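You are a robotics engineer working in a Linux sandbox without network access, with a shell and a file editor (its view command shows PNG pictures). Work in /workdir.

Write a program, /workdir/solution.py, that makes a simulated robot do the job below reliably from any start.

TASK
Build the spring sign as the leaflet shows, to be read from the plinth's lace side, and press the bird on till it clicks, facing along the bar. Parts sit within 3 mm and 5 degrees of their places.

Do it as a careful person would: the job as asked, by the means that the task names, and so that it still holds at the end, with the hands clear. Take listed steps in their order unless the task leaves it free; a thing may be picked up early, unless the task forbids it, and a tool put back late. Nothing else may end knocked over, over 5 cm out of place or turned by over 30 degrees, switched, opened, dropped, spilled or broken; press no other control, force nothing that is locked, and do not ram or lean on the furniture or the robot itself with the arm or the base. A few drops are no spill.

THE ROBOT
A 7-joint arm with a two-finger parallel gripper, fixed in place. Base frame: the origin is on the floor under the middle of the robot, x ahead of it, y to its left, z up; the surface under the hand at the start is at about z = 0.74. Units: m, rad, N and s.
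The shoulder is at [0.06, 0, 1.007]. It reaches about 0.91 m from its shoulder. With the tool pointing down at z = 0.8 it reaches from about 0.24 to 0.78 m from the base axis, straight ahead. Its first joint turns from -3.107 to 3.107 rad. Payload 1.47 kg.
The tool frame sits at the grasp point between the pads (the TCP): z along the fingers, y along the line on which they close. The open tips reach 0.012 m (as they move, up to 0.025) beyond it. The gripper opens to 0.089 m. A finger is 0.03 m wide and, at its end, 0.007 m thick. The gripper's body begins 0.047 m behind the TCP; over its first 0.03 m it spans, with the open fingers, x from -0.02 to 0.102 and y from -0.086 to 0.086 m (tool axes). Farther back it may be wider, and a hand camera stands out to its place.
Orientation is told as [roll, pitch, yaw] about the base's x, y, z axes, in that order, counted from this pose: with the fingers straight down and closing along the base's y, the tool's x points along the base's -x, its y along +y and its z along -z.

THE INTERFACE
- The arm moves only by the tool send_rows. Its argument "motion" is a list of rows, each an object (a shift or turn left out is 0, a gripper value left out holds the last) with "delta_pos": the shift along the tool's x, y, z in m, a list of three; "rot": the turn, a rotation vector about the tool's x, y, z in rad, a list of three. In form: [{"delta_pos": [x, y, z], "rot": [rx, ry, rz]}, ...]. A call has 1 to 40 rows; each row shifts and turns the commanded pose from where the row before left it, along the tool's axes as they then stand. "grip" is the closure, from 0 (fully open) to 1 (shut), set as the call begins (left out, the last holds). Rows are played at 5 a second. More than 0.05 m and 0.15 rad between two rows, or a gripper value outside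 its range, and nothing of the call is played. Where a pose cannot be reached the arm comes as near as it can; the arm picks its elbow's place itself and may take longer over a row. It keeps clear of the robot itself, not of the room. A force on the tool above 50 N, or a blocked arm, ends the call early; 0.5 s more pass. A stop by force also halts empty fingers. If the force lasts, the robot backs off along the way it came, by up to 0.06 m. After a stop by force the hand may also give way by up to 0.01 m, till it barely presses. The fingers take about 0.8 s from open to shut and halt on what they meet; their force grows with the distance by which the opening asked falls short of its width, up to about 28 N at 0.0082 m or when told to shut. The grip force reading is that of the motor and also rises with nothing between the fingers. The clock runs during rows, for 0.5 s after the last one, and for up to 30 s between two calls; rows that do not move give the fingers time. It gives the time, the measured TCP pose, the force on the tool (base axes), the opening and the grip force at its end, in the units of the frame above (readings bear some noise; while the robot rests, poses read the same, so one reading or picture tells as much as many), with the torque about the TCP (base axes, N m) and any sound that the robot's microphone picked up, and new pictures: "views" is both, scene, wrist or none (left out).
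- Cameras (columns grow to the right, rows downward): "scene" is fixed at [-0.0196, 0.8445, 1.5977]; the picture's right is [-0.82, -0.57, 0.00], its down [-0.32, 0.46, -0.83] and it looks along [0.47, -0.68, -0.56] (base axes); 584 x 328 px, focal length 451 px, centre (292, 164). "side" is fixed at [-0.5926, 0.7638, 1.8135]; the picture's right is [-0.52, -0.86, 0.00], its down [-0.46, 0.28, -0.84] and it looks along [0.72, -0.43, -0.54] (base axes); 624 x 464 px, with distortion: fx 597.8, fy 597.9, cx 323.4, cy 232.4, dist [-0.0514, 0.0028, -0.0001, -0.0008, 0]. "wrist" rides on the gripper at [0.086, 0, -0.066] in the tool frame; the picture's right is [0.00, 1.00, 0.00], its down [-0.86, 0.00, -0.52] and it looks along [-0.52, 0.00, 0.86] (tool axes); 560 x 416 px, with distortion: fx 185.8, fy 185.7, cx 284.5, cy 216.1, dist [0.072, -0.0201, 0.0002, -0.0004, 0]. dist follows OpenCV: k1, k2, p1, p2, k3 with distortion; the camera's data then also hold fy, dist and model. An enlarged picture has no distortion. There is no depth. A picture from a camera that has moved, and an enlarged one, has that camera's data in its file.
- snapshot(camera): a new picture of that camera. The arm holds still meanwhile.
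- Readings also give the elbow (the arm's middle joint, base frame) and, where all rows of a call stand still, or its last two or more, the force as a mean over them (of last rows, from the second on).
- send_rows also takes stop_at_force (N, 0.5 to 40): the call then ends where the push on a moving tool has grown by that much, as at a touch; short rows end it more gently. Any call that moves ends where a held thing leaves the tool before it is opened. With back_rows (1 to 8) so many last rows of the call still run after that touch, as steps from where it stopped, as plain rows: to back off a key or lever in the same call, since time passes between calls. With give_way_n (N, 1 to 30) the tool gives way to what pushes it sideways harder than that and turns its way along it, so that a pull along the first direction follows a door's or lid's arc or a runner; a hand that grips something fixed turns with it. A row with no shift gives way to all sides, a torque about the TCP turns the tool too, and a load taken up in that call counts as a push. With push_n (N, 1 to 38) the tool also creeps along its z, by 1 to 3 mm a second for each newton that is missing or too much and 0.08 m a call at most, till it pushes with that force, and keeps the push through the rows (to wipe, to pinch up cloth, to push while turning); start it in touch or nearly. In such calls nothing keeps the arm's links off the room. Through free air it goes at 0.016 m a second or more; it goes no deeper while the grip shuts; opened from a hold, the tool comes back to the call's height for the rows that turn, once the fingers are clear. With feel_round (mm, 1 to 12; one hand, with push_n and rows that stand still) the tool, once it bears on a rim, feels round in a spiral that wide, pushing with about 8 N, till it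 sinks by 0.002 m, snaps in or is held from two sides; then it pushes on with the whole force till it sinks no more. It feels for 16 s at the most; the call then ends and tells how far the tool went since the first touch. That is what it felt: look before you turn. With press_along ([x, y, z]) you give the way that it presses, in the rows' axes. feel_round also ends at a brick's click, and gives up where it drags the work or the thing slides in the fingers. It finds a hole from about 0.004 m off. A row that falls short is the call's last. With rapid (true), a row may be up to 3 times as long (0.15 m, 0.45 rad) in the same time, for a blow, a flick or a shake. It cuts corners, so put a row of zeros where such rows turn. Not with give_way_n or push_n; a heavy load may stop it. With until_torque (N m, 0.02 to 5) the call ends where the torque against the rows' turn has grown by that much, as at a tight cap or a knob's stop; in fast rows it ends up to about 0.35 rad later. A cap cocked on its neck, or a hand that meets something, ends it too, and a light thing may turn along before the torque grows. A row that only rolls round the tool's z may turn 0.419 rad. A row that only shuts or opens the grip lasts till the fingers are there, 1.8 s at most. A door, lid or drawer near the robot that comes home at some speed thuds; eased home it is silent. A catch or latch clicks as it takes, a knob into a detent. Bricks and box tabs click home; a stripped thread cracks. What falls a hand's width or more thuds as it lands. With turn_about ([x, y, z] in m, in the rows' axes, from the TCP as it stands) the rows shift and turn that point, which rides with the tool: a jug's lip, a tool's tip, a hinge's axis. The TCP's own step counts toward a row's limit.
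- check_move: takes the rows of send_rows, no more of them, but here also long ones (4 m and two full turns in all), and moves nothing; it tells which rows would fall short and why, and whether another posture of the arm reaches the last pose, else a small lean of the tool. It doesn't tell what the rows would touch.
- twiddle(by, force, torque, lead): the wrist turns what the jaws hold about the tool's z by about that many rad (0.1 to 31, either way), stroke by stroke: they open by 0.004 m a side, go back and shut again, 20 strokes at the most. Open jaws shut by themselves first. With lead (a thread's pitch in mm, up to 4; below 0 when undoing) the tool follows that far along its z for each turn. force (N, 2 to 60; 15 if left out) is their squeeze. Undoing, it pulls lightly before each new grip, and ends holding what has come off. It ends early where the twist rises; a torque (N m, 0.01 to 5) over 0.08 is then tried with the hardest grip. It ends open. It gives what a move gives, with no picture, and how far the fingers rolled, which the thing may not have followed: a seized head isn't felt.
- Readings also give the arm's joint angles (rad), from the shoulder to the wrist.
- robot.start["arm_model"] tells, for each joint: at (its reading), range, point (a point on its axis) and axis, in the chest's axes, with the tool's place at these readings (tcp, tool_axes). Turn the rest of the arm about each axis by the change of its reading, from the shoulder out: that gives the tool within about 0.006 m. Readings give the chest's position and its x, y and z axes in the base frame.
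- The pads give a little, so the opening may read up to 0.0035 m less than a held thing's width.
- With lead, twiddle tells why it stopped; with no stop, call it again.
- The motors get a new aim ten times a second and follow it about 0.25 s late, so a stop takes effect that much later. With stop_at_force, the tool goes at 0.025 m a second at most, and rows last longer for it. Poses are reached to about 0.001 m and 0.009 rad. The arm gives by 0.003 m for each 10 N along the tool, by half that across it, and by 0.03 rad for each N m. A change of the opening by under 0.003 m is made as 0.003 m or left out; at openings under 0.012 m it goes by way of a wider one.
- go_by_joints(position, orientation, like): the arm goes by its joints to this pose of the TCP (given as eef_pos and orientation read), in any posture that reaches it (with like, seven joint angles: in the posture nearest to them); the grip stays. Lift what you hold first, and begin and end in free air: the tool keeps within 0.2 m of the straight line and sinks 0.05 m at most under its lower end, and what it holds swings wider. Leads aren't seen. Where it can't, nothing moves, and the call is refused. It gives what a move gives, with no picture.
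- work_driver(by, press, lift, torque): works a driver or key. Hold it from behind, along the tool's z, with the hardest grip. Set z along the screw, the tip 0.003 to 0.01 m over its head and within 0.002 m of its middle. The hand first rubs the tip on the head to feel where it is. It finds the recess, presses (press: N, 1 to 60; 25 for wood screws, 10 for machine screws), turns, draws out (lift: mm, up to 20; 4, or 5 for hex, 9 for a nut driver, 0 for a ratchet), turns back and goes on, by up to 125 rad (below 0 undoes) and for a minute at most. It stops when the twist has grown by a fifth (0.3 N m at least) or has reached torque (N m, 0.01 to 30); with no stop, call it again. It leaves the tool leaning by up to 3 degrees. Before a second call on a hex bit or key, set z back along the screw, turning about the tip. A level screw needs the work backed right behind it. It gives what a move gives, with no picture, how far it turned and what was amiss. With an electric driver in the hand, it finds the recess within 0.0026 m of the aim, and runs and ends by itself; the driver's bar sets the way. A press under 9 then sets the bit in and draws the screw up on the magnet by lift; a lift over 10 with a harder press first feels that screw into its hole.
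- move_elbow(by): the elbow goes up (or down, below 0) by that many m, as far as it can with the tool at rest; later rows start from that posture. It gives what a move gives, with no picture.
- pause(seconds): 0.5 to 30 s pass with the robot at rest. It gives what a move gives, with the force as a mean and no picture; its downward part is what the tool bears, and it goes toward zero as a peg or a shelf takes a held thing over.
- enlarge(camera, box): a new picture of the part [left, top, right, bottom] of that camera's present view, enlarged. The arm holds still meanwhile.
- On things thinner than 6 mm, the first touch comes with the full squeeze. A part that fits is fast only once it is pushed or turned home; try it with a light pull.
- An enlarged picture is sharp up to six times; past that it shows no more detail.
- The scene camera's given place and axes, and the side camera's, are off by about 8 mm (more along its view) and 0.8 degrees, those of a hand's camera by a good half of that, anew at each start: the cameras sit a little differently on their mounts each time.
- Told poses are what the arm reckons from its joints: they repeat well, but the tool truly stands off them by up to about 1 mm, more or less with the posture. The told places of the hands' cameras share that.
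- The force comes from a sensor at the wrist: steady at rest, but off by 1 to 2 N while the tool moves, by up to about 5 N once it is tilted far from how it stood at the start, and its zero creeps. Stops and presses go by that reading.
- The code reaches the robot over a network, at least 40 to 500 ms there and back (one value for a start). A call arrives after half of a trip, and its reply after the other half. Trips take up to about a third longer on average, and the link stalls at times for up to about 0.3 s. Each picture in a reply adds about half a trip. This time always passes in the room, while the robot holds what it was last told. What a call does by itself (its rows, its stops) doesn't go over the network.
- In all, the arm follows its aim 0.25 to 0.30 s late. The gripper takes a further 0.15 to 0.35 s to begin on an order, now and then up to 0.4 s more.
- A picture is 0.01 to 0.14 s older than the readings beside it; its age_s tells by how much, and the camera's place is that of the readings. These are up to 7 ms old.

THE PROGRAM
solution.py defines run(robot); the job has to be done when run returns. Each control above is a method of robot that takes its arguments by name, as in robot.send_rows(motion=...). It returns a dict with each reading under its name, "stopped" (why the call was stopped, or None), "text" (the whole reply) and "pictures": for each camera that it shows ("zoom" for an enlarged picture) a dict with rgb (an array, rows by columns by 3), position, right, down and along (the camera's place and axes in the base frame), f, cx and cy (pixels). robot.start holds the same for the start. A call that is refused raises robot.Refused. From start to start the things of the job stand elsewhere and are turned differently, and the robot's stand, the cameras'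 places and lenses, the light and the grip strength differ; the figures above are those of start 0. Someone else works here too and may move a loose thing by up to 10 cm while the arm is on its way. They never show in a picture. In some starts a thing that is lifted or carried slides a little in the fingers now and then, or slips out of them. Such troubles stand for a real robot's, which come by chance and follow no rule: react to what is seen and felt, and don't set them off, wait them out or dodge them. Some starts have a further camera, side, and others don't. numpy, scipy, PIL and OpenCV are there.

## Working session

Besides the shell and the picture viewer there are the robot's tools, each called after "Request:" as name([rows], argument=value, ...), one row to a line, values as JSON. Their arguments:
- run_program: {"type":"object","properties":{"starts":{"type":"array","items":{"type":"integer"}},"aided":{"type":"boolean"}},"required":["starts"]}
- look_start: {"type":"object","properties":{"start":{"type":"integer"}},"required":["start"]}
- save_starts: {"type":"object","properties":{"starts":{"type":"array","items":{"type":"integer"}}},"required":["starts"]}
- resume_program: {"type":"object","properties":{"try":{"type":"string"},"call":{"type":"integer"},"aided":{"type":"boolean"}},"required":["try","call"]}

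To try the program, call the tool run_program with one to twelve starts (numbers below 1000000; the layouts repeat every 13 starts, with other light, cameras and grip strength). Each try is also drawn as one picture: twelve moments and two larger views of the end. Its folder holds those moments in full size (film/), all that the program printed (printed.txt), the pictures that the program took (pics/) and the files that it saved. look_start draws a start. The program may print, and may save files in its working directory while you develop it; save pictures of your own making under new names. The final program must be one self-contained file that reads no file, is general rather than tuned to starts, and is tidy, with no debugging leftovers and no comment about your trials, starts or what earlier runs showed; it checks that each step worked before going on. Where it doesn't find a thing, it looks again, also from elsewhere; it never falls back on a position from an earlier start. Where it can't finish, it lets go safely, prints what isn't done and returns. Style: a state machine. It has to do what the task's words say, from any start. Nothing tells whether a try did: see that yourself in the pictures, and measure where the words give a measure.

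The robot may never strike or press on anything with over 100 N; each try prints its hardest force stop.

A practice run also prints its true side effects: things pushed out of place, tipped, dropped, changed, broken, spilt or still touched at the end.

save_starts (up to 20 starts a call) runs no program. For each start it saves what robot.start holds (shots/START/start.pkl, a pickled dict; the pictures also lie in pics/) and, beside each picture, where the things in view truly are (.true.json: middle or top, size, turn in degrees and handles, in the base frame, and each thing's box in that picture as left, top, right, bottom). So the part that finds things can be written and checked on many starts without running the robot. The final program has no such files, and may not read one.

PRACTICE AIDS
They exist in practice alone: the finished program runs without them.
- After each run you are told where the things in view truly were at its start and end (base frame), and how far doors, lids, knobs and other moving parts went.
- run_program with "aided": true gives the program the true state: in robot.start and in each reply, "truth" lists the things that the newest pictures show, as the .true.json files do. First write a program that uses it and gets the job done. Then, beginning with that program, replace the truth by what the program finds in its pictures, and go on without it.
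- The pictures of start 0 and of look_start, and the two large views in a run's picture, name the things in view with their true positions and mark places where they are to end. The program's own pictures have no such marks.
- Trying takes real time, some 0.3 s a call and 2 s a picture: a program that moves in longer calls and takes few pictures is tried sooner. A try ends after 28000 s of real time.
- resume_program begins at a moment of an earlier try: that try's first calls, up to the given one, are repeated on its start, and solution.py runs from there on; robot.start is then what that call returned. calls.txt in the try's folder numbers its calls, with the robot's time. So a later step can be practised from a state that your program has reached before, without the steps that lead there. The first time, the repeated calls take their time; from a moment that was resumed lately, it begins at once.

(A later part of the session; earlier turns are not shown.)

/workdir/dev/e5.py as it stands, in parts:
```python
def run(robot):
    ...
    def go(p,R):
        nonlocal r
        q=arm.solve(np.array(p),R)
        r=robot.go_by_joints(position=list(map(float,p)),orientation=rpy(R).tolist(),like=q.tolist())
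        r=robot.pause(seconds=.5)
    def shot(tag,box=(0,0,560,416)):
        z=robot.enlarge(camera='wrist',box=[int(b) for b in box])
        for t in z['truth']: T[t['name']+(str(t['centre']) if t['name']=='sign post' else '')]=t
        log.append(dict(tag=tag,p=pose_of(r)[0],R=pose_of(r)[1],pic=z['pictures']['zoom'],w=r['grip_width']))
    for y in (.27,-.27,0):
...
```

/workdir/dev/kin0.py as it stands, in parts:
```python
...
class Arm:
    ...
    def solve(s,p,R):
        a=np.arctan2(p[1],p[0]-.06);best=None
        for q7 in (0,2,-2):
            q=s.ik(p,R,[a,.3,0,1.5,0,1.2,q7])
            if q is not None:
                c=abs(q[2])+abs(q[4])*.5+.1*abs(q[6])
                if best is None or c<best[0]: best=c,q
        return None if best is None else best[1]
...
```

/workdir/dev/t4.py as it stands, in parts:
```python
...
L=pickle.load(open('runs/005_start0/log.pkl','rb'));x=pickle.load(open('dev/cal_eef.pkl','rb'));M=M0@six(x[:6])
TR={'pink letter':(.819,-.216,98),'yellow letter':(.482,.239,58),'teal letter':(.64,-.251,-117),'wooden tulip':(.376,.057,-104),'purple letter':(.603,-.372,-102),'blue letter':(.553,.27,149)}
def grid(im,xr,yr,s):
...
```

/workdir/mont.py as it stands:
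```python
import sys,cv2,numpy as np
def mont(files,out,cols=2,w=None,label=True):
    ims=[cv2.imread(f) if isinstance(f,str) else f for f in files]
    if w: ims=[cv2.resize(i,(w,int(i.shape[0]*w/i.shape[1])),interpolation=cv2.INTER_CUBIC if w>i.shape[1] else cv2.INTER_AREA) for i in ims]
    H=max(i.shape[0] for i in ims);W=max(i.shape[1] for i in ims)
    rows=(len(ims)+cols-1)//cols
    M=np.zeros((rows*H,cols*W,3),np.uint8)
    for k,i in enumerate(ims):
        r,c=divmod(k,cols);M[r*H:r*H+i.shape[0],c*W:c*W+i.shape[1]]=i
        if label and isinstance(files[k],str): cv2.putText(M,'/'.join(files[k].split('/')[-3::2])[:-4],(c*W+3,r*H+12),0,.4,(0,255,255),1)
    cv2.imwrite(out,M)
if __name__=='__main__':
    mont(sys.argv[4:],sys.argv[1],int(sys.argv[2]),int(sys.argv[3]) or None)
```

View /workdir/v/a.png

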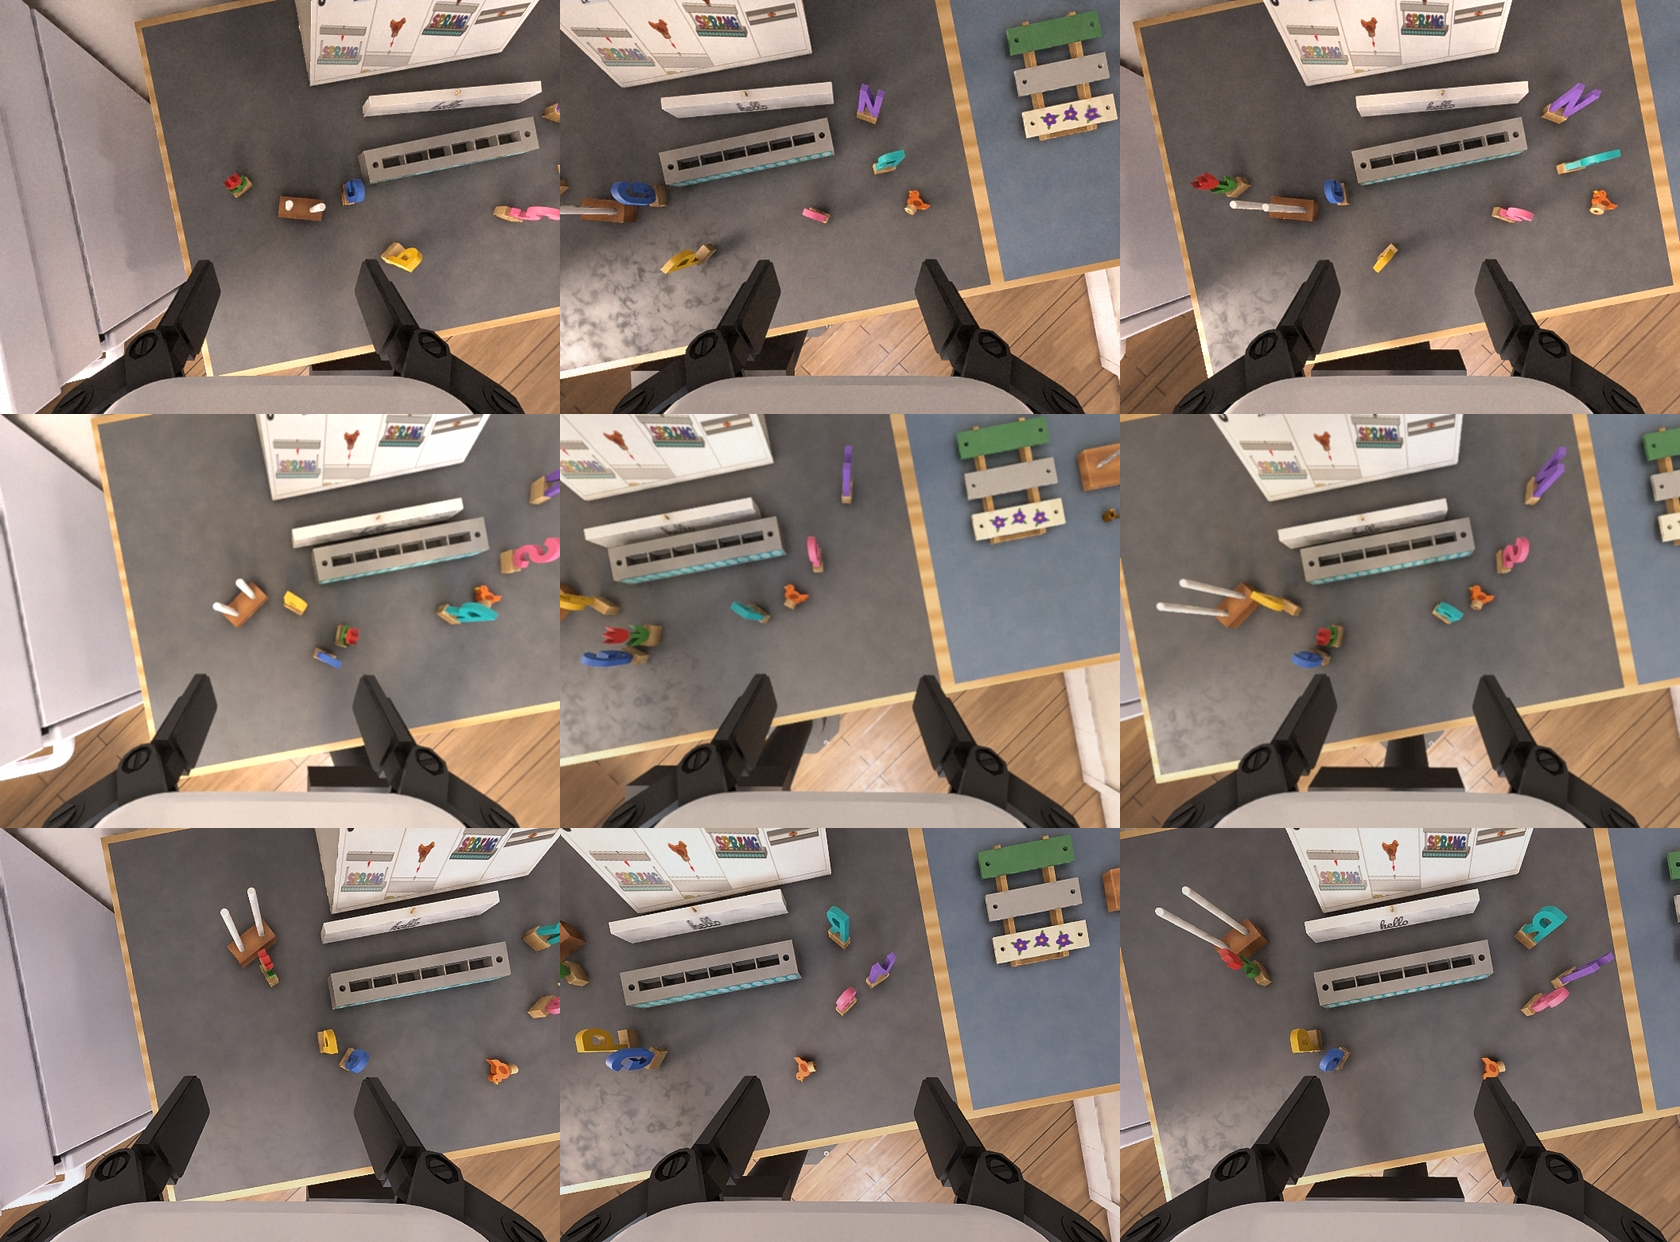

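```bash
cd /workdir && cat > dev/a_geom.py <<'E'
"""Builds the spring sign: letters, posts, bar and bird, guided by the wrist camera.

Every thing is known by its shape.  The camera's mount is measured on the plinth,
each part is found afresh just before it is taken, and it is measured again in the
fingers over its place.  Parts that lie, or stand too far off, are first set down
nearer and upright.  SignBuilder, at the end of the file, is the state machine.
"""
from functools import cached_property, lru_cache

import cv2
import numpy as np
from scipy.spatial.transform import Rotation

MM = 0.001
DEG = np.pi / 180
UP = np.array([0.0, 0.0, 1.0])


# ---------------------------------------------------------------- geometry

def unit(v):
    v = np.asarray(v, float)
    return v / (np.linalg.norm(v, axis=-1, keepdims=True) + 1e-12)


def rot(v):
    return cv2.Rodrigues(np.array(v, float))[0]


def rotvec(R):
    return Rotation.from_matrix(R).as_rotvec()


def wrap(a):
    return (a + np.pi) % (2 * np.pi) - np.pi


def frame(p=(0, 0, 0), R=None):
    T = np.eye(4)
    T[:3, 3] = p
    if R is not None:
        T[:3, :3] = R
    return T


def flat_frame(x, y, z, yaw):
    return frame((x, y, z), rot((0, 0, yaw)))


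def turned(x=0.0, y=0.0, z=0.0):
    return frame(R=rot((x, y, z)))


def nudge(six):
    """The frame of a small shift and turn."""
    return frame(six[:3], rot(six[3:6]))


def inv(T):
    return frame(-T[:3, :3].T @ T[:3, 3], T[:3, :3].T)


def apply(T, X):
    return np.asarray(X) @ T[:3, :3].T + T[:3, 3]


def shifted(T, d):
    return frame(T[:3, 3] + d, T[:3, :3])


def raised(T, height):
    return shifted(T, height * UP)


def yaw_of(T):
    return np.arctan2(T[1, 0], T[0, 0])


def lean_of(T):
    return np.arccos(np.clip(T[2, 2], -1, 1))


def apart(A, B):
    """Distance and angle between two frames."""
    return np.linalg.norm(A[:3, 3] - B[:3, 3]), np.linalg.norm(rotvec(A[:3, :3].T @ B[:3, :3]))


def blend(A, B, s):
    w = rotvec(A[:3, :3].T @ B[:3, :3])
    return frame(A[:3, 3] + s * (B[:3, 3] - A[:3, 3]), A[:3, :3] @ rot(s * w))


E
cat > dev/b_solid.py <<'E'
# ---------------------------------------------------------------- shapes

def rectangle(x0, x1, y0, y1):
    return np.array([[x0, y0], [x1, y0], [x1, y1], [x0, y1]], float)


def arc(x, y, rx, ry, first, last, n=40):
    a = np.linspace(first, last, n) * DEG
    return np.c_[x + rx * np.cos(a), y + ry * np.sin(a)]


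def circle(x, y, radius, n=24):
    return arc(x, y, radius, radius, 0, 360, n + 1)[:-1]


def stroke(x, y, rx, ry, first, last):
    """A letter's curved stroke, 12 mm wide."""
    return np.vstack([arc(x, y, rx + 6, ry + 6, first, last), arc(x, y, rx - 6, ry - 6, last, first)])


def mirrored(half):
    return np.vstack([half, np.multiply(half, (-1, 1))[::-1]])


def merged(polygons, floor):
    """Outline and holes of several polygons together (mm), cut off below the floor."""
    scale, offset = 20, np.array([50, 0])
    sheet = np.zeros((100 * scale, 100 * scale), np.uint8)
    for polygon in polygons:
        cv2.fillPoly(sheet, [np.int32(np.round((polygon + offset) * scale))], 1)
    sheet[:floor * scale] = 0
    loops = sorted(cv2.findContours(sheet, cv2.RETR_LIST, cv2.CHAIN_APPROX_NONE)[0], key=len, reverse=True)
    return [cv2.approxPolyDP(loop, 3, True)[:, 0] / scale - offset for loop in loops if len(loop) > 5 * scale]


def in_loops(P, A, B):
    """Which 2-D points lie inside the outline made of the segments A to B."""
    y = P[:, 1:2]
    x = A[:, 0] + (y - A[:, 1]) * (B[:, 0] - A[:, 0]) / (B[:, 1] - A[:, 1] + 1e-15)
    return (((A[:, 1] > y) != (B[:, 1] > y)) & (P[:, :1] < x)).sum(1) % 2 == 1


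class Prism:
    """An outline with holes (mm), drawn out from lo to hi along the z of its axes."""

    def __init__(self, loops, lo, hi, colour=None, axes=np.eye(4), edges=("top", "side", "bottom")):
        self.colour, self.axes, self.edges = colour, axes, edges
        self.lo, self.hi = lo * MM, hi * MM
        self.loops = []
        for i, loop in enumerate(loops):
            loop = np.reshape(loop, (-1, 2)) * MM
            area = cv2.contourArea(loop.astype(np.float32), True)
            self.loops.append(loop if (area > 0) == (i == 0) else loop[::-1])
        self.A = np.vstack(self.loops)
        self.B = np.vstack([np.roll(loop, -1, 0) for loop in self.loops])
        self.splits = np.cumsum([len(loop) for loop in self.loops])[:-1]
        normals = unit((self.B - self.A)[:, ::-1] * (1, -1))
        before = np.vstack([np.roll(n, 1, 0) for n in np.split(normals, self.splits)])
        self.normals, self.normals_before = normals @ axes[:3, :2].T, before @ axes[:3, :2].T
        self.walls = np.stack([self.lifted(self.A, self.lo), self.lifted(self.B, self.lo),
                               self.lifted(self.B, self.hi), self.lifted(self.A, self.hi)], 1)
        low, high = np.r_[self.A.min(0), self.lo], np.r_[self.A.max(0), self.hi]
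        self.box, self.half = axes @ frame((low + high) / 2), (high - low) / 2

    def lifted(self, P, z):
        return apply(self.axes, np.c_[P, np.full(len(P), z)])

    def edge_list(self):
        """Rows of (start, end, normal on one side, normal on the other) for each edge."""
        a, b, c, d = self.walls.transpose(1, 0, 2)
        cap = np.tile(self.axes[:3, 2], (len(a), 1))
        kinds = {"top": (d, c, self.normals, cap), "bottom": (a, b, self.normals, -cap),
                 "side": (a, d, self.normals, self.normals_before)}
        return [row for kind in self.edges for row in np.stack(kinds[kind], 1)]

    def hides(self, X, eye):
        """Which of the points the prism hides from the eye."""
        back = inv(self.axes)
        P, eye = apply(back, X), apply(back, eye)
        D = eye - P + 1e-12
        E = self.B - self.A
        wx, wy = self.A[:, 0] - P[:, :1], self.A[:, 1] - P[:, 1:2]
        det = D[:, :1] * E[:, 1] - D[:, 1:2] * E[:, 0] + 1e-18
        t = (wx * E[:, 1] - wy * E[:, 0]) / det
        s = (wx * D[:, 1:2] - wy * D[:, :1]) / det
        z = P[:, 2:] + t * D[:, 2:]
        hit = ((t > 0) & (t < 1) & (s >= 0) & (s <= 1) & (z > self.lo) & (z < self.hi)).any(1)
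        t = (np.where(D[:, 2] > 0, self.hi, self.lo) - P[:, 2]) / D[:, 2]
        return hit | ((t > 0) & (t < 1) & in_loops(P[:, :2] + t[:, None] * D[:, :2], self.A, self.B))


def block(x0, x1, y0, y1, z0, z1, colour=None, **more):
    return Prism([rectangle(x0, x1, y0, y1)], z0, z1, colour, **more)


def plate(polygons, floor, thickness, colour):
    """An upright cut-out figure, drawn in the part's x and z."""
    return Prism(merged(polygons, floor), -thickness / 2, thickness / 2, colour, turned(x=90 * DEG))


class Shape:
    """A rigid thing made of prisms."""

    def __init__(self, prisms, spacing=1.5):
        self.prisms, self.spacing = prisms, spacing * MM
        self.corners = np.vstack([p.walls[:, k] for p in prisms for k in (0, 3)])
        self.lo, self.hi = self.corners.min(0), self.corners.max(0)
        self.middle = (self.lo + self.hi) / 2
        self.radius = np.linalg.norm(self.corners - self.middle, axis=1).max()
        self.boxes = np.array([p.box for p in prisms])
        self.halves = np.array([p.half for p in prisms])

    @cached_property
    def edges(self):
        """Points strung along the edges, with their tangents and the normals on either side."""
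        rows = []
        for prism in self.prisms:
            for a, b, n1, n2 in prism.edge_list():
                n = max(1, round(np.linalg.norm(b - a) / self.spacing))
                rows += [(a + (b - a) * (i + 0.5) / n, unit(b - a), n1, n2) for i in range(n)]
        return np.transpose(rows, (1, 0, 2))

    def hides(self, X, eye):
        hit = np.zeros(len(X), bool)
        D = eye - X
        s = np.clip(((self.middle - X) * D).sum(1) / (D * D).sum(1), 0, 1)
        near = np.linalg.norm(X + s[:, None] * D - self.middle, axis=1) < self.radius
        if near.any():
            for prism in self.prisms:
                hit[near] |= prism.hides(X[near], eye)
        return hit

    def edges_seen(self, eye):
        """The edge points that show from the eye, their tangents, and which of them are outline."""
        X, tangent, n1, n2 = self.edges
        f1, f2 = ((eye - X) * n1).sum(1) > 0, ((eye - X) * n2).sum(1) > 0
        i = np.flatnonzero((f1 != f2) | (f1 & ((n1 * n2).sum(1) < 0.8)))
        i = i[~self.hides(X[i] + 0.15 * MM * (n1[i] + n2[i]), eye)]
        return X[i], tangent[i], f1[i] != f2[i]


E
cat > dev/c_cat.py <<'E'
# ---------------------------------------------------------------- the kit (mm)
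# A part's frame lies at the middle of its foot, x in the reading direction, z up.

SLOT_X = [(i - 2.5) * 48 * MM for i in range(6)]
HOLE_X = [-157 * MM, 157 * MM]
PLINTH_TOP = 32 * MM
SLOT_DEPTH = 20 * MM
HOLE_DEPTH = 20 * MM
POST_LENGTH = 120 * MM
BAR_HEIGHT = 36 * MM
BAR_HOLE_DEPTH = 12 * MM
PEG_HEIGHT = 9 * MM

PLINTH = Shape([Prism([rectangle(-175, 175, -33, 33)]
                      + [rectangle(x / MM - 22.5, x / MM + 22.5, -10.5, 10.5) for x in SLOT_X]
                      + [circle(x / MM, 0, 6.4) for x in HOLE_X], 0, 32, edges=("top",))], 2)
HOLDER = Shape([block(-45, 45, -22, 22, 0, 24, "brown")])
HOLDER_SEATS = [frame((x * MM, 0, 6 * MM)) for x in (-25, 25)]
POST = Shape([Prism([circle(0, 0, 6, 32)], 0, 120, "white")])
BAR = Shape([block(-172, 172, -11, 11, 0, 36, "white"), Prism([circle(0, 0, 3)], 36, 45, "wood")], 2)
LEAFLET = Shape([block(-210, 210, 0, 4, 0, 320, "white", axes=turned(x=-35 * DEG))], 6)
BIRD = Shape([plate([arc(0, 23, 17, 12, 0, 360), circle(13, 36, 8.5),
                     np.array([(-11.4, 32), (-28, 39.5), (-25, 27.5), (-16.7, 22.5)])], 12, 12, "orange"),
              plate([np.array([(20.5, 33), (27, 36), (20.5, 39)])], 12, 6, "yellow"),
              Prism([circle(0, 0, 11, 32)], 0, 12, "wood")], 1)


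def letter(*figures):
    return Shape([plate(polygons, floor, 12, colour) for colour, floor, polygons in figures]
                 + [block(-22, 22, -10, 10, 0, 20, "wood")])


STEM = rectangle(-21, -9, 20, 83.5)
BOWL = [STEM, rectangle(-21, 0, 71.5, 83.5), rectangle(-21, 0, 41.5, 53.5), stroke(0, 62.5, 15, 15, -90, 90)]
LETTERS = {
    "S": letter(("pink", 20, [stroke(0, 64, 15, 13.5, 17, 270), stroke(0, 37, 15, 13.5, 90, -163)])),
    "P": letter(("yellow", 20, BOWL)),
    "R": letter(("teal", 20, BOWL + [np.array([(-5, 44), (7.7, 20), (20.8, 20), (8, 44)])])),
    "tulip": letter(("red", 20, [mirrored([*arc(0, 69.5, 14, 14, -90, 0), (14, 82.5), (7, 76.5), (0, 85.3)])]),
                    ("green", 20, [mirrored([(6.3, 20), (14, 26.5), (19, 36.5), (20, 50.5), (11, 43.5),
                                             (4, 34), (4, 56)])])),
    "N": letter(("purple", 20, [STEM, rectangle(9, 21, 20, 83.5),
                                np.array([(-21, 83.5), (-9.3, 83.5), (20.6, 20), (8.8, 20)])])),
    "G": letter(("blue", 20, [stroke(0, 62.5, 15, 15, 14, 180), rectangle(-21, -9, 38.5, 62.5),
                              stroke(0, 38.5, 15, 15, 180, 360), rectangle(9, 21, 38.5, 52.5),
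                              rectangle(0.6, 21, 40.5, 52.5)])),
}


# ---------------------------------------------------------------- the hand (tool frame, mm)

FULL_OPENING = 88.7 * MM


def tip_of(opening):
    """How far the finger tips reach beyond the TCP."""
    return np.sqrt((55 * MM) ** 2 - (opening / 2 - 9 * MM) ** 2) - 29.7 * MM


@lru_cache(None)
def hand_of_width(w):
    tip, half = tip_of(w * MM) / MM, w / 2
    finger = [(16, half, half + 7, tip - 41, tip), (9, half, half + 13.5, tip - 41, tip - 8),
              (15, half + 1, half + 18, tip - 62, tip - 40), (6.5, half + 1, half + 33, tip - 70, tip - 48),
              (6.5, half + 1, 50 + 0.41 * w, -95, -38 - 0.22 * w)]
    fingers = [block(-x, x, s * y0, s * y1, z0, z1) for x, y0, y1, z0, z1 in finger for s in (-1, 1)]
    body = [block(-22, 22, -51, 51, -70, -47), block(-30, 30, -51, 51, -95, -70),
            block(-38, 38, -51, 51, -125, -95), block(-57, -33, -17, 17, -128, -82),
            block(70, 110, -14, 14, -104, -62), block(30, 90, -14, 14, -135, -95),
            block(-46, 46, -52, 52, -290, -122)]
    return Shape(fingers + body), Shape(fingers + body[:1])


def hand_shape(opening):
    return hand_of_width(round(opening / MM))[0]


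def hand_in_view(opening):
    return hand_of_width(round(opening / MM))[1]


E
cat > dev/d_view.py <<'E'
# ---------------------------------------------------------------- pictures

# Hue from, hue to (degrees) and least saturation of each colour, after white balance.
COLOURS = {"pink": (315, 350, 0.25), "yellow": (40, 62, 0.55), "teal": (160, 195, 0.35),
           "purple": (250, 295, 0.3), "blue": (203, 235, 0.42), "red": (348, 10, 0.55),
           "green": (85, 150, 0.35), "orange": (8, 32, 0.58), "brown": (10, 32, 0.4), "wood": (24, 42, 0.25)}


class Camera:
    """The wrist camera: where it sits on the tool, its lens and its colour cast."""

    def __init__(self, picture, tool):
        axes = Rotation.from_matrix(np.array([picture[k] for k in ("right", "down", "along")]).T).as_matrix()
        self.mount = inv(tool) @ frame(picture["position"], axes)
        self.size = np.array(picture["rgb"].shape[1::-1])
        self.K = np.array([[picture["f"], 0, picture["cx"]], [0, picture.get("fy", picture["f"]), picture["cy"]],
                           [0, 0, 1]], float)
        self.dist = np.array(picture.get("dist", np.zeros(5)), float)
        self.gains = np.ones(3, np.float32)

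    def pixels(self, tool, X):
        """Where the points show in the plain picture."""
        Y = apply(inv(tool @ self.mount), X)
        Y = np.clip(Y / np.maximum(Y[:, 2:], MM), -1.7, 1.7) * (1, 1, 0) + UP
        return cv2.projectPoints(Y, np.zeros(3), np.zeros(3), self.K, self.dist)[0][:, 0]

    def balance(self, rgb):
        """Take the colour cast from the greyish pixels of a picture."""
        pixels = cv2.blur(rgb, (5, 5)).reshape(-1, 3).astype(np.float32)
        pixels = pixels[(pixels.min(1) > 40) & (pixels.max(1) < 240)]
        tint = pixels / pixels.mean(1, keepdims=True)
        cast = np.ones(3)
        for spread in (0.25, 0.12, 0.06):
            cast = np.median(tint[np.abs(tint - cast).max(1) < spread], 0)
        self.gains = (1 / cast).astype(np.float32)


class View:
    """An enlarged wrist picture, with the tool's pose and opening at the time."""

    def __init__(self, picture, tool, opening, camera):
        self.raw, self.tool, self.camera, self.hand = picture["rgb"], tool, camera, hand_in_view(opening)
        self.f, self.centre = picture["f"], np.array([picture["cx"], picture["cy"]]) - 0.5
        self.size = np.array(self.raw.shape[1::-1])
        self.masks = {}

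    @property
    def pose(self):
        return self.tool @ self.camera.mount

    @cached_property
    def rgb(self):
        return cv2.GaussianBlur(self.raw.astype(np.float32) * self.camera.gains, (0, 0), 0.7)

    @cached_property
    def hsv(self):
        return cv2.cvtColor(self.rgb, cv2.COLOR_RGB2HSV).transpose(2, 0, 1)

    @cached_property
    def clear_of_hand(self):
        return cv2.dilate(self.outline(self.hand.prisms, self.tool), np.ones((5, 5))) == 0

    def mask(self, colour):
        """The pixels of that colour."""
        if colour not in self.masks:
            hue, saturation, value = self.hsv
            if colour == "white":
                ground = np.percentile(value[self.clear_of_hand], 25)
                found = (saturation < 0.22) & (value > min(1.65 * ground, 215))
            else:
                first, last, least = COLOURS[colour]
                found = ((hue - first) % 360 <= (last - first) % 360) & (saturation > least) & (value > 30)
            self.masks[colour] = found & self.clear_of_hand
        return self.masks[colour]

    def flatten(self, Y):
        return Y[..., :2] / np.maximum(Y[..., 2:], 5 * MM) * self.f + self.centre

    def project(self, X):
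        return self.flatten(apply(inv(self.pose), X))

    def on_level(self, U, z):
        """Where the rays through the pixels meet the level z."""
        pose, U = self.pose, np.atleast_2d(U)
        rays = np.c_[(U - self.centre) / self.f, np.ones(len(U))] @ pose[:3, :3].T
        return pose[:3, 3] + rays * (z - pose[2, 3]) / np.minimum(rays[:, 2:], -0.01)

    def pixel_size(self, point):
        return max(apply(inv(self.pose), point)[2], 5 * MM) / self.f

    def within(self, U, margin=0):
        return ((U >= margin) & (U <= self.size - 1 - margin)).all(-1)

    def sample(self, image, U):
        U = np.float32(U).reshape(len(U), -1, 2)
        return cv2.remap(image, U[..., 0], U[..., 1], cv2.INTER_LINEAR, borderMode=cv2.BORDER_REPLICATE)

    def hidden(self, X, others):
        """Which points the hand or the other things (shape and pose) hide."""
        eye, hit = self.pose[:3, 3], np.zeros(len(X), bool)
        for shape, pose in [(self.hand, self.tool), *others]:
            back = inv(pose)
            hit |= shape.hides(apply(back, X), apply(back, eye))
        return hit

    def outline(self, prisms, pose):
        """The pixels that the prisms cover at that pose."""
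        sheet = np.zeros(self.size[::-1], np.uint8)
        T = inv(self.pose) @ pose
        eye = inv(T)[:3, 3]
        for prism in prisms:
            walls = np.int32(self.flatten(apply(T, prism.walls)).clip(-9000, 9000) * 8)
            cap = 3 if (eye - prism.box[:3, 3]) @ prism.axes[:3, 2] > 0 else 0
            cv2.fillPoly(sheet, np.split(walls[:, cap].copy(), prism.splits), 1, shift=3)
            for wall in walls[((eye - prism.walls[:, 0]) * prism.normals).sum(1) > 0]:
                cv2.fillConvexPoly(sheet, wall, 1, shift=3)
        return sheet


# ---------------------------------------------------------------- fitting a shape to the edges in pictures

ON_TABLE = np.array([10 * MM, 10 * MM, 0.05 * MM, 0.001, 0.001, 0.2])
ANYWHERE = np.array([10 * MM, 10 * MM, 10 * MM, 0.2, 0.2, 0.2])
MOUNT_DOUBT = np.array([8 * MM] * 3 + [0.015] * 3)
POSTURE_DOUBT = np.array([0.2 * MM] * 3 + [0.0006] * 3)


def match_edges(view, shape, pose, reach, others):
    """For the shape's visible edge points, the nearest strong edge of the picture across them."""
    X, tangent, outline = shape.edges_seen(apply(inv(pose), view.pose[:3, 3]))
    U = view.project(apply(pose, X))
    along = view.project(apply(pose, X + 0.1 * MM * tangent)) - U
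    pixel = view.pixel_size(apply(pose, shape.middle))
    keep = view.within(U, 4) & (np.linalg.norm(along, axis=1) > 0.01 * MM / pixel)
    keep[keep] = ~view.hidden(apply(pose, X[keep]), others)
    X, U, along, outline = X[keep], U[keep], unit(along[keep]), outline[keep]
    across = along[:, ::-1] * (1, -1)
    if not len(X):
        return X, U, across, outline, np.zeros(0)
    width = max(reach / pixel, 2.0)
    s = np.arange(-np.ceil(width) - 1, np.ceil(width) + 1.1, 0.5)
    line = U[:, None] + s[:, None] * across[:, None]
    profile = sum(view.sample(view.rgb, line + k * along[:, None]) for k in (-1.5, 0, 1.5)) / 3
    step = np.linalg.norm(profile[:, 2:] - profile[:, :-2], axis=2)
    peaks = step[:, 1:-1] * (step[:, 1:-1] >= step[:, 2:]) * (step[:, 1:-1] > step[:, :-2])
    i, j = np.arange(len(U)), (np.sqrt(peaks) * np.exp(-0.5 * (s[2:-2] / width) ** 2)).argmax(1)
    a, b, c = step[i, j], step[i, j + 1], step[i, j + 2]
    offset = s[j + 2] + 0.25 * np.clip((a - c) / (a - 2 * b + c - 1e-9), -1, 1)
    return X, U + offset[:, None] * across, across, outline, np.clip((peaks[i, j] - 3) / 9, 0, 1)


def fit(shape, pose, views, doubt, reaches=(3, 2, 1, 0.6), others=(), axes=np.eye(3), mount_doubt=None):
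    """Move the shape onto the pictures' edges.  Gives its pose and the share of its outline that shows.

    doubt is how far it may move along and about the axes; reaches (mm) is how far each round searches.
    With mount_doubt the camera's mount is corrected as well.
    """
    camera, mount = views[0].camera, views[0].camera.mount
    pivot = frame(apply(pose, shape.middle), axes)
    local = inv(pivot) @ pose
    spread = np.r_[doubt, np.full(6, 1e-9) if mount_doubt is None else mount_doubt,
                   np.tile(POSTURE_DOUBT * (1 if len(views) > 1 else 1e-6), len(views))]
    x, support = np.zeros(len(spread)), 0.0
    for reach in reaches:
        matches = [match_edges(view, shape, pose, reach * MM, others) for view in views]
        for _ in range(4):
            H, b, good, count = np.diag(spread ** -2.0), x / spread ** 2, 0.0, 0
            for k, (view, (X, U, across, outline, strength)) in enumerate(zip(views, matches)):
                if len(X) < 8:
                    continue
                eye = view.pose @ nudge(x[12 + 6 * k:18 + 6 * k])
                W = apply(pose, X)
                Y = apply(inv(eye), W)
                pixel = Y[:, 2] / view.f
                miss = ((view.flatten(Y) - U) * across).sum(1) * pixel
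                g = np.c_[across, -(across * Y[:, :2]).sum(1) / Y[:, 2]]
                gp = g @ eye[:3, :3].T @ axes
                J = np.zeros((len(X), len(x)))
                J[:, :6] = np.c_[gp, np.cross(apply(inv(pivot), W) - x[:3], gp)]
                J[:, 6:12] = J[:, 12 + 6 * k:18 + 6 * k] = -np.c_[g, np.cross(Y, g)]
                scale = np.maximum(reach * MM / 3, 0.5 * pixel)
                weight = strength * np.where(outline, 1, 0.5) / (1 + (miss / scale) ** 2)
                weight /= (0.1 * MM + 0.3 * pixel) ** 2 * max(1, len(X) / 100)
                H += J.T @ (J * weight[:, None])
                b += J.T @ (miss * weight)
                good += (strength * (np.abs(miss) < np.maximum(0.5 * MM, pixel)))[outline].sum()
                count += outline.sum()
            x -= np.linalg.solve(H, b)
            pose, support = pivot @ nudge(x[:6]) @ local, good / max(count, 20)
            camera.mount = mount if mount_doubt is None else mount @ nudge(x[6:12])
    return pose, support


E
cat > dev/lib.py <<'E'
import glob,pickle,sys,time
for _f in sorted(glob.glob('/workdir/dev/[a-k]_*.py')): exec(compile(open(_f).read(),_f,'exec'))
sys.path.insert(0,'/workdir')
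from mont import mont
np.set_printoptions(suppress=True,linewidth=200,precision=3)
NAMES={'pink letter':'S','yellow letter':'P','teal letter':'R','wooden tulip':'tulip','purple letter':'N','blue letter':'G'}
def load8(s):
    L,T=pickle.load(open(f'/workdir/runs/008_start{s}/log.pkl','rb'))
    st=pickle.load(open(f'/workdir/shots/{s}/start.pkl','rb'))
    tool=frame(st['eef_pos'],Rotation.from_euler('xyz',st['orientation']).as_matrix()@np.diag([-1.,1,-1]))
    cam=Camera(st['pictures']['wrist'],tool)
    cam.balance(np.vstack([l['pic']['rgb'] for l in L[:3]]))
    V=[View(l['pic'],frame(l['p'],l['R']),l['w'],cam) for l in L]
    return cam,V,T
def draw(view,items,scale=1):
    im=np.clip(view.raw,0,255).astype(np.uint8)[...,::-1].copy()
    if scale!=1: im=cv2.resize(im,None,fx=scale,fy=scale,interpolation=cv2.INTER_CUBIC)
    for shape,pose in items:
        X,_,o=shape.edges_seen(apply(inv(pose),view.pose[:3,3]))
        if not len(X): continue
        W=apply(pose,X);h=view.hidden(W,[])
        for u,oo in zip((view.project(W[~h])+.5)*scale-.5,o[~h]):
            x,y=int(round(u[0])),int(round(u[1]))
            if 0<=x<im.shape[1] and 0<=y<im.shape[0]: im[y:y+2,x:x+2]=(0,255,0) if oo else (255,255,0)
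    return im
E
cat > dev/t5.py <<'E'
exec(open('/workdir/dev/lib.py').read())
out={}
for s in (1,2,3,4,6,7,8,9,10,11,12):
    cam,V,T=load8(s);t=T['sign plinth'];P=flat_frame(*t['centre'][:2],.74,t['yaw']*DEG);m0=cam.mount.copy();t0=time.time()
    P0=P
    P,sup=fit(PLINTH,P,V[3:9],np.array([.01,.01,.003,.001,.001,.1]),(12,12,8,5,3,2,1,.6),mount_doubt=MOUNT_DOUBT)
    d=inv(m0)@cam.mount
    a,sa=fit(PLINTH,P,[V[8]],ON_TABLE,(1,1));b,sb=fit(PLINTH,P,[V[9]],ON_TABLE,(2,2))
    print(s,round(sup,2),'plinth',(P[:3,3]-P0[:3,3])*1e3,round(yaw_of(P)/DEG,2),'mount',d[:3,3]*1e3,rotvec(d[:3,:3])/DEG,'gains',cam.gains,round(time.time()-t0,1),'zoom/wide',(a[:2,3]-P[:2,3])*1e3,(b[:2,3]-P[:2,3])*1e3,round(V[8].f))
    out[s]=cam.mount,P
pickle.dump(out,open('dev/cal8.pkl','wb'))
E
OMP_NUM_THREADS=1 python3 dev/t5.py
```

```text
1 1.0 plinth [ 0.737  0.668 -0.849] -78.82 mount [-0.064 -3.527 -2.915] [-0.449 -0.15   0.166] gains [0.916 1.021 1.077] 0.5 zoom/wide [-0.353  0.172] [-0.479  0.11 ] 340
2 1.0 plinth [-0.462 -0.113 -0.225] -79.07 mount [ 0.902 -3.289 -3.489] [ 0.142 -0.15  -0.193] gains [0.932 1.009 1.069] 0.4 zoom/wide [-0.258  0.124] [-0.359  0.051] 338
3 1.0 plinth [ 1.021 -1.31  -0.151] -78.76 mount [3.463 4.135 4.745] [-0.328 -0.061 -0.79 ] gains [0.937 1.024 1.047] 0.4 zoom/wide [ 0.278 -0.314] [ 0.164 -0.367] 338
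4 1.0 plinth [0.598 0.437 0.156] -79.03 mount [ 1.718  0.086 -0.066] [ 0.325  0.319 -0.364] gains [0.947 1.009 1.051] 0.4 zoom/wide [-0.464  0.293] [-0.515  0.184] 338
6 1.0 plinth [-0.55  -0.145 -0.81 ] -78.93 mount [ 4.012 -3.44  -3.773] [ 0.313  0.153 -0.138] gains [0.974 1.023 1.005] 0.4 zoom/wide [ 0.075 -0.072] [-0.09  -0.155] 338
7 1.0 plinth [ 0.27  -0.558 -0.198] -78.84 mount [ 0.561  1.719 -8.124] [ 0.133  0.03  -0.201] gains [0.944 1.022 1.041] 0.4 zoom/wide [-0.126 -0.097] [-0.157 -0.17 ] 338
8 1.0 plinth [ 1.628 -0.541 -0.232] -78.9 mount [0.833 0.457 7.849] [-0.189  0.193 -0.001] gains [0.909 1.016 1.092] 0.4 zoom/wide [-0.239  0.262] [-0.288  0.197] 338
9 1.0 plinth [0.459 0.108 0.147] -78.84 mount [1.348 0.752 2.044] [ 0.003  0.222 -0.124] gains [0.925 1.    1.087] 0.4 zoom/wide [-0.16   0.048] [-0.279 -0.04 ] 338
10 1.0 plinth [0.98  0.111 1.492] -78.95 mount [ 2.468 -0.79   1.278] [-0.073  0.177 -0.25 ] gains [0.957 1.008 1.039] 0.4 zoom/wide [ 0.228 -0.28 ] [ 0.095 -0.319] 338
11 1.0 plinth [ 0.017 -0.062  0.328] -78.91 mount [-1.282  1.984 -3.347] [0.083 0.318 0.068] gains [0.937 1.014 1.057] 0.4 zoom/wide [0.025 0.241] [-0.064  0.165] 340
12 1.0 plinth [ 0.228 -0.811  0.199] -78.92 mount [ 0.321 -0.625 -1.003] [-0.177  0.179  0.322] gains [0.919 1.004 1.094] 0.4 zoom/wide [-0.023 -0.051] [-0.082 -0.127] 340
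```

```bash
cd /workdir && cat > dev/t6.py <<'E'
exec(open('/workdir/dev/lib.py').read())
C=pickle.load(open('dev/cal8.pkl','rb'))
def true_things(T,P):
    o={'plinth':(PLINTH,P)}
    for n,t in T.items():
        c=t['centre'];y=t['yaw']*DEG
        if n in NAMES: o[NAMES[n]]=LETTERS[NAMES[n]],flat_frame(c[0],c[1],.74,y)
        elif n=='hello bar': o['bar']=BAR,flat_frame(c[0],c[1],.74,y)
        elif n=='post holder': o['holder']=HOLDER,flat_frame(c[0],c[1],.74,y)
        elif n.startswith('sign post'): o['post'+str(len([k for k in o if k[:4]=='post']))]=POST,flat_frame(c[0],c[1],.746,y)
        elif n=='wooden bird':
            R=rot((0,0,y))@rot((99*DEG,0,0));o['bird']=BIRD,frame(c-R@BIRD.middle,R)
        elif 'leaflet' in n:
            R=rot((0,0,y));o['leaflet']=LEAFLET,frame(c-R@LEAFLET.middle,R)
    return o
if __name__=='__main__':
  st={}
  for s in C:
    cam,V,T=load8(s);cam.mount,P=C[s];th=true_things(T,P)
    for v in V[:3]:
        outs={n:v.outline(sh.prisms,p)>0 for n,(sh,p) in th.items()}
        g=np.percentile(v.hsv[2][v.clear_of_hand],25)
        for n,(sh,p) in th.items():
            oth=np.any([o for k,o in outs.items() if k!=n],0)
            for i,pr in enumerate(sh.prisms):
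                m=v.outline([pr],p)
                for j,q in enumerate(sh.prisms):
                    if j!=i and (pr.colour=='wood' or q.colour=='red'): m[v.outline([q],p)>0]=0
                m=(cv2.erode(m,np.ones((3,3)))>0)&~oth&v.clear_of_hand
                if m.sum()>15: st.setdefault((pr.colour or n) if pr.colour!='white' else n[:4],{}).setdefault(s,[]).append((v.hsv[:,m]/np.array([1,1,g])[:,None]).T)
        m=~np.any(list(outs.values()),0)&v.clear_of_hand;m[:,:150]=m[:,400:]=0;m[300:]=0
        st.setdefault('table',{}).setdefault(s,[]).append((v.hsv[:,m]/np.array([1,1,g])[:,None]).T)
  for c,d in st.items():
    A=[np.vstack(x) for x in d.values()]
    if c in('red','pink'):
        for a in A: a[:,0]=(a[:,0]+180)%360-180
    q=np.array([np.percentile(a,[7,50,93],axis=0) for a in A])
    print(c.ljust(8),'hue',np.round([q[:,0,0].min(),np.median(q[:,1,0]),q[:,2,0].max()]),'sat',np.round([q[:,0,1].min(),q[:,1,1].min(),np.median(q[:,1,1]),q[:,2,1].max()],2),'val',np.round([q[:,0,2].min(),q[:,1,2].min(),np.median(q[:,1,2]),q[:,2,2].max()],2))
  ims=[]
  for s in (4,8):
    cam,V,T=load8(s);cam.mount,P=C[s];th=true_things(T,P);ims.append(draw(V[2],th.values(),1.5))
  mont(ims,'v/a.png',2)
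E
OMP_NUM_THREADS=1 python3 dev/t6.py
```

```text
plinth   hue [ 31.  49. 219.] sat [0.01 0.04 0.06 0.25] val [0.47 1.37 1.46 1.76]
pink     hue [-32. -21. -11.] sat [0.28 0.39 0.48 0.57] val [1.29 1.88 2.08 2.68]
wood     hue [32. 36. 41.] sat [0.24 0.38 0.41 0.53] val [0.74 1.25 1.4  2.27]
yellow   hue [40. 44. 53.] sat [0.47 0.69 0.76 0.9 ] val [1.14 1.35 1.87 2.65]
red      hue [-2.  2.  9.] sat [0.46 0.66 0.7  0.8 ] val [1.09 1.28 1.35 2.  ]
green    hue [ 41. 103. 114.] sat [0.27 0.44 0.52 0.71] val [0.49 0.74 0.79 1.36]
blue     hue [218. 221. 225.] sat [0.34 0.56 0.6  0.69] val [0.83 1.26 1.41 2.28]
bar      hue [ 31. 107. 219.] sat [0.01 0.03 0.03 0.12] val [0.66 2.   2.17 2.57]
brown    hue [23. 26. 29.] sat [0.4  0.54 0.57 0.65] val [0.64 1.22 1.3  1.66]
leaf     hue [ 36. 170. 218.] sat [0.01 0.03 0.05 0.18] val [1.28 2.08 2.28 2.67]
table    hue [ 22. 205. 321.] sat [0.01 0.02 0.03 0.24] val [0.69 0.99 1.   1.42]
teal     hue [171. 181. 187.] sat [0.42 0.64 0.7  0.8 ] val [0.99 1.39 1.6  2.58]
purple   hue [256. 264. 277.] sat [0.34 0.44 0.46 0.53] val [0.89 1.42 1.67 2.55]
post     hue [ 34.  61. 215.] sat [0.01 0.03 0.05 0.12] val [1.41 1.9  2.02 2.76]
orange   hue [19. 24. 36.] sat [0.43 0.67 0.74 0.84] val [1.17 1.71 1.95 2.45]
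```

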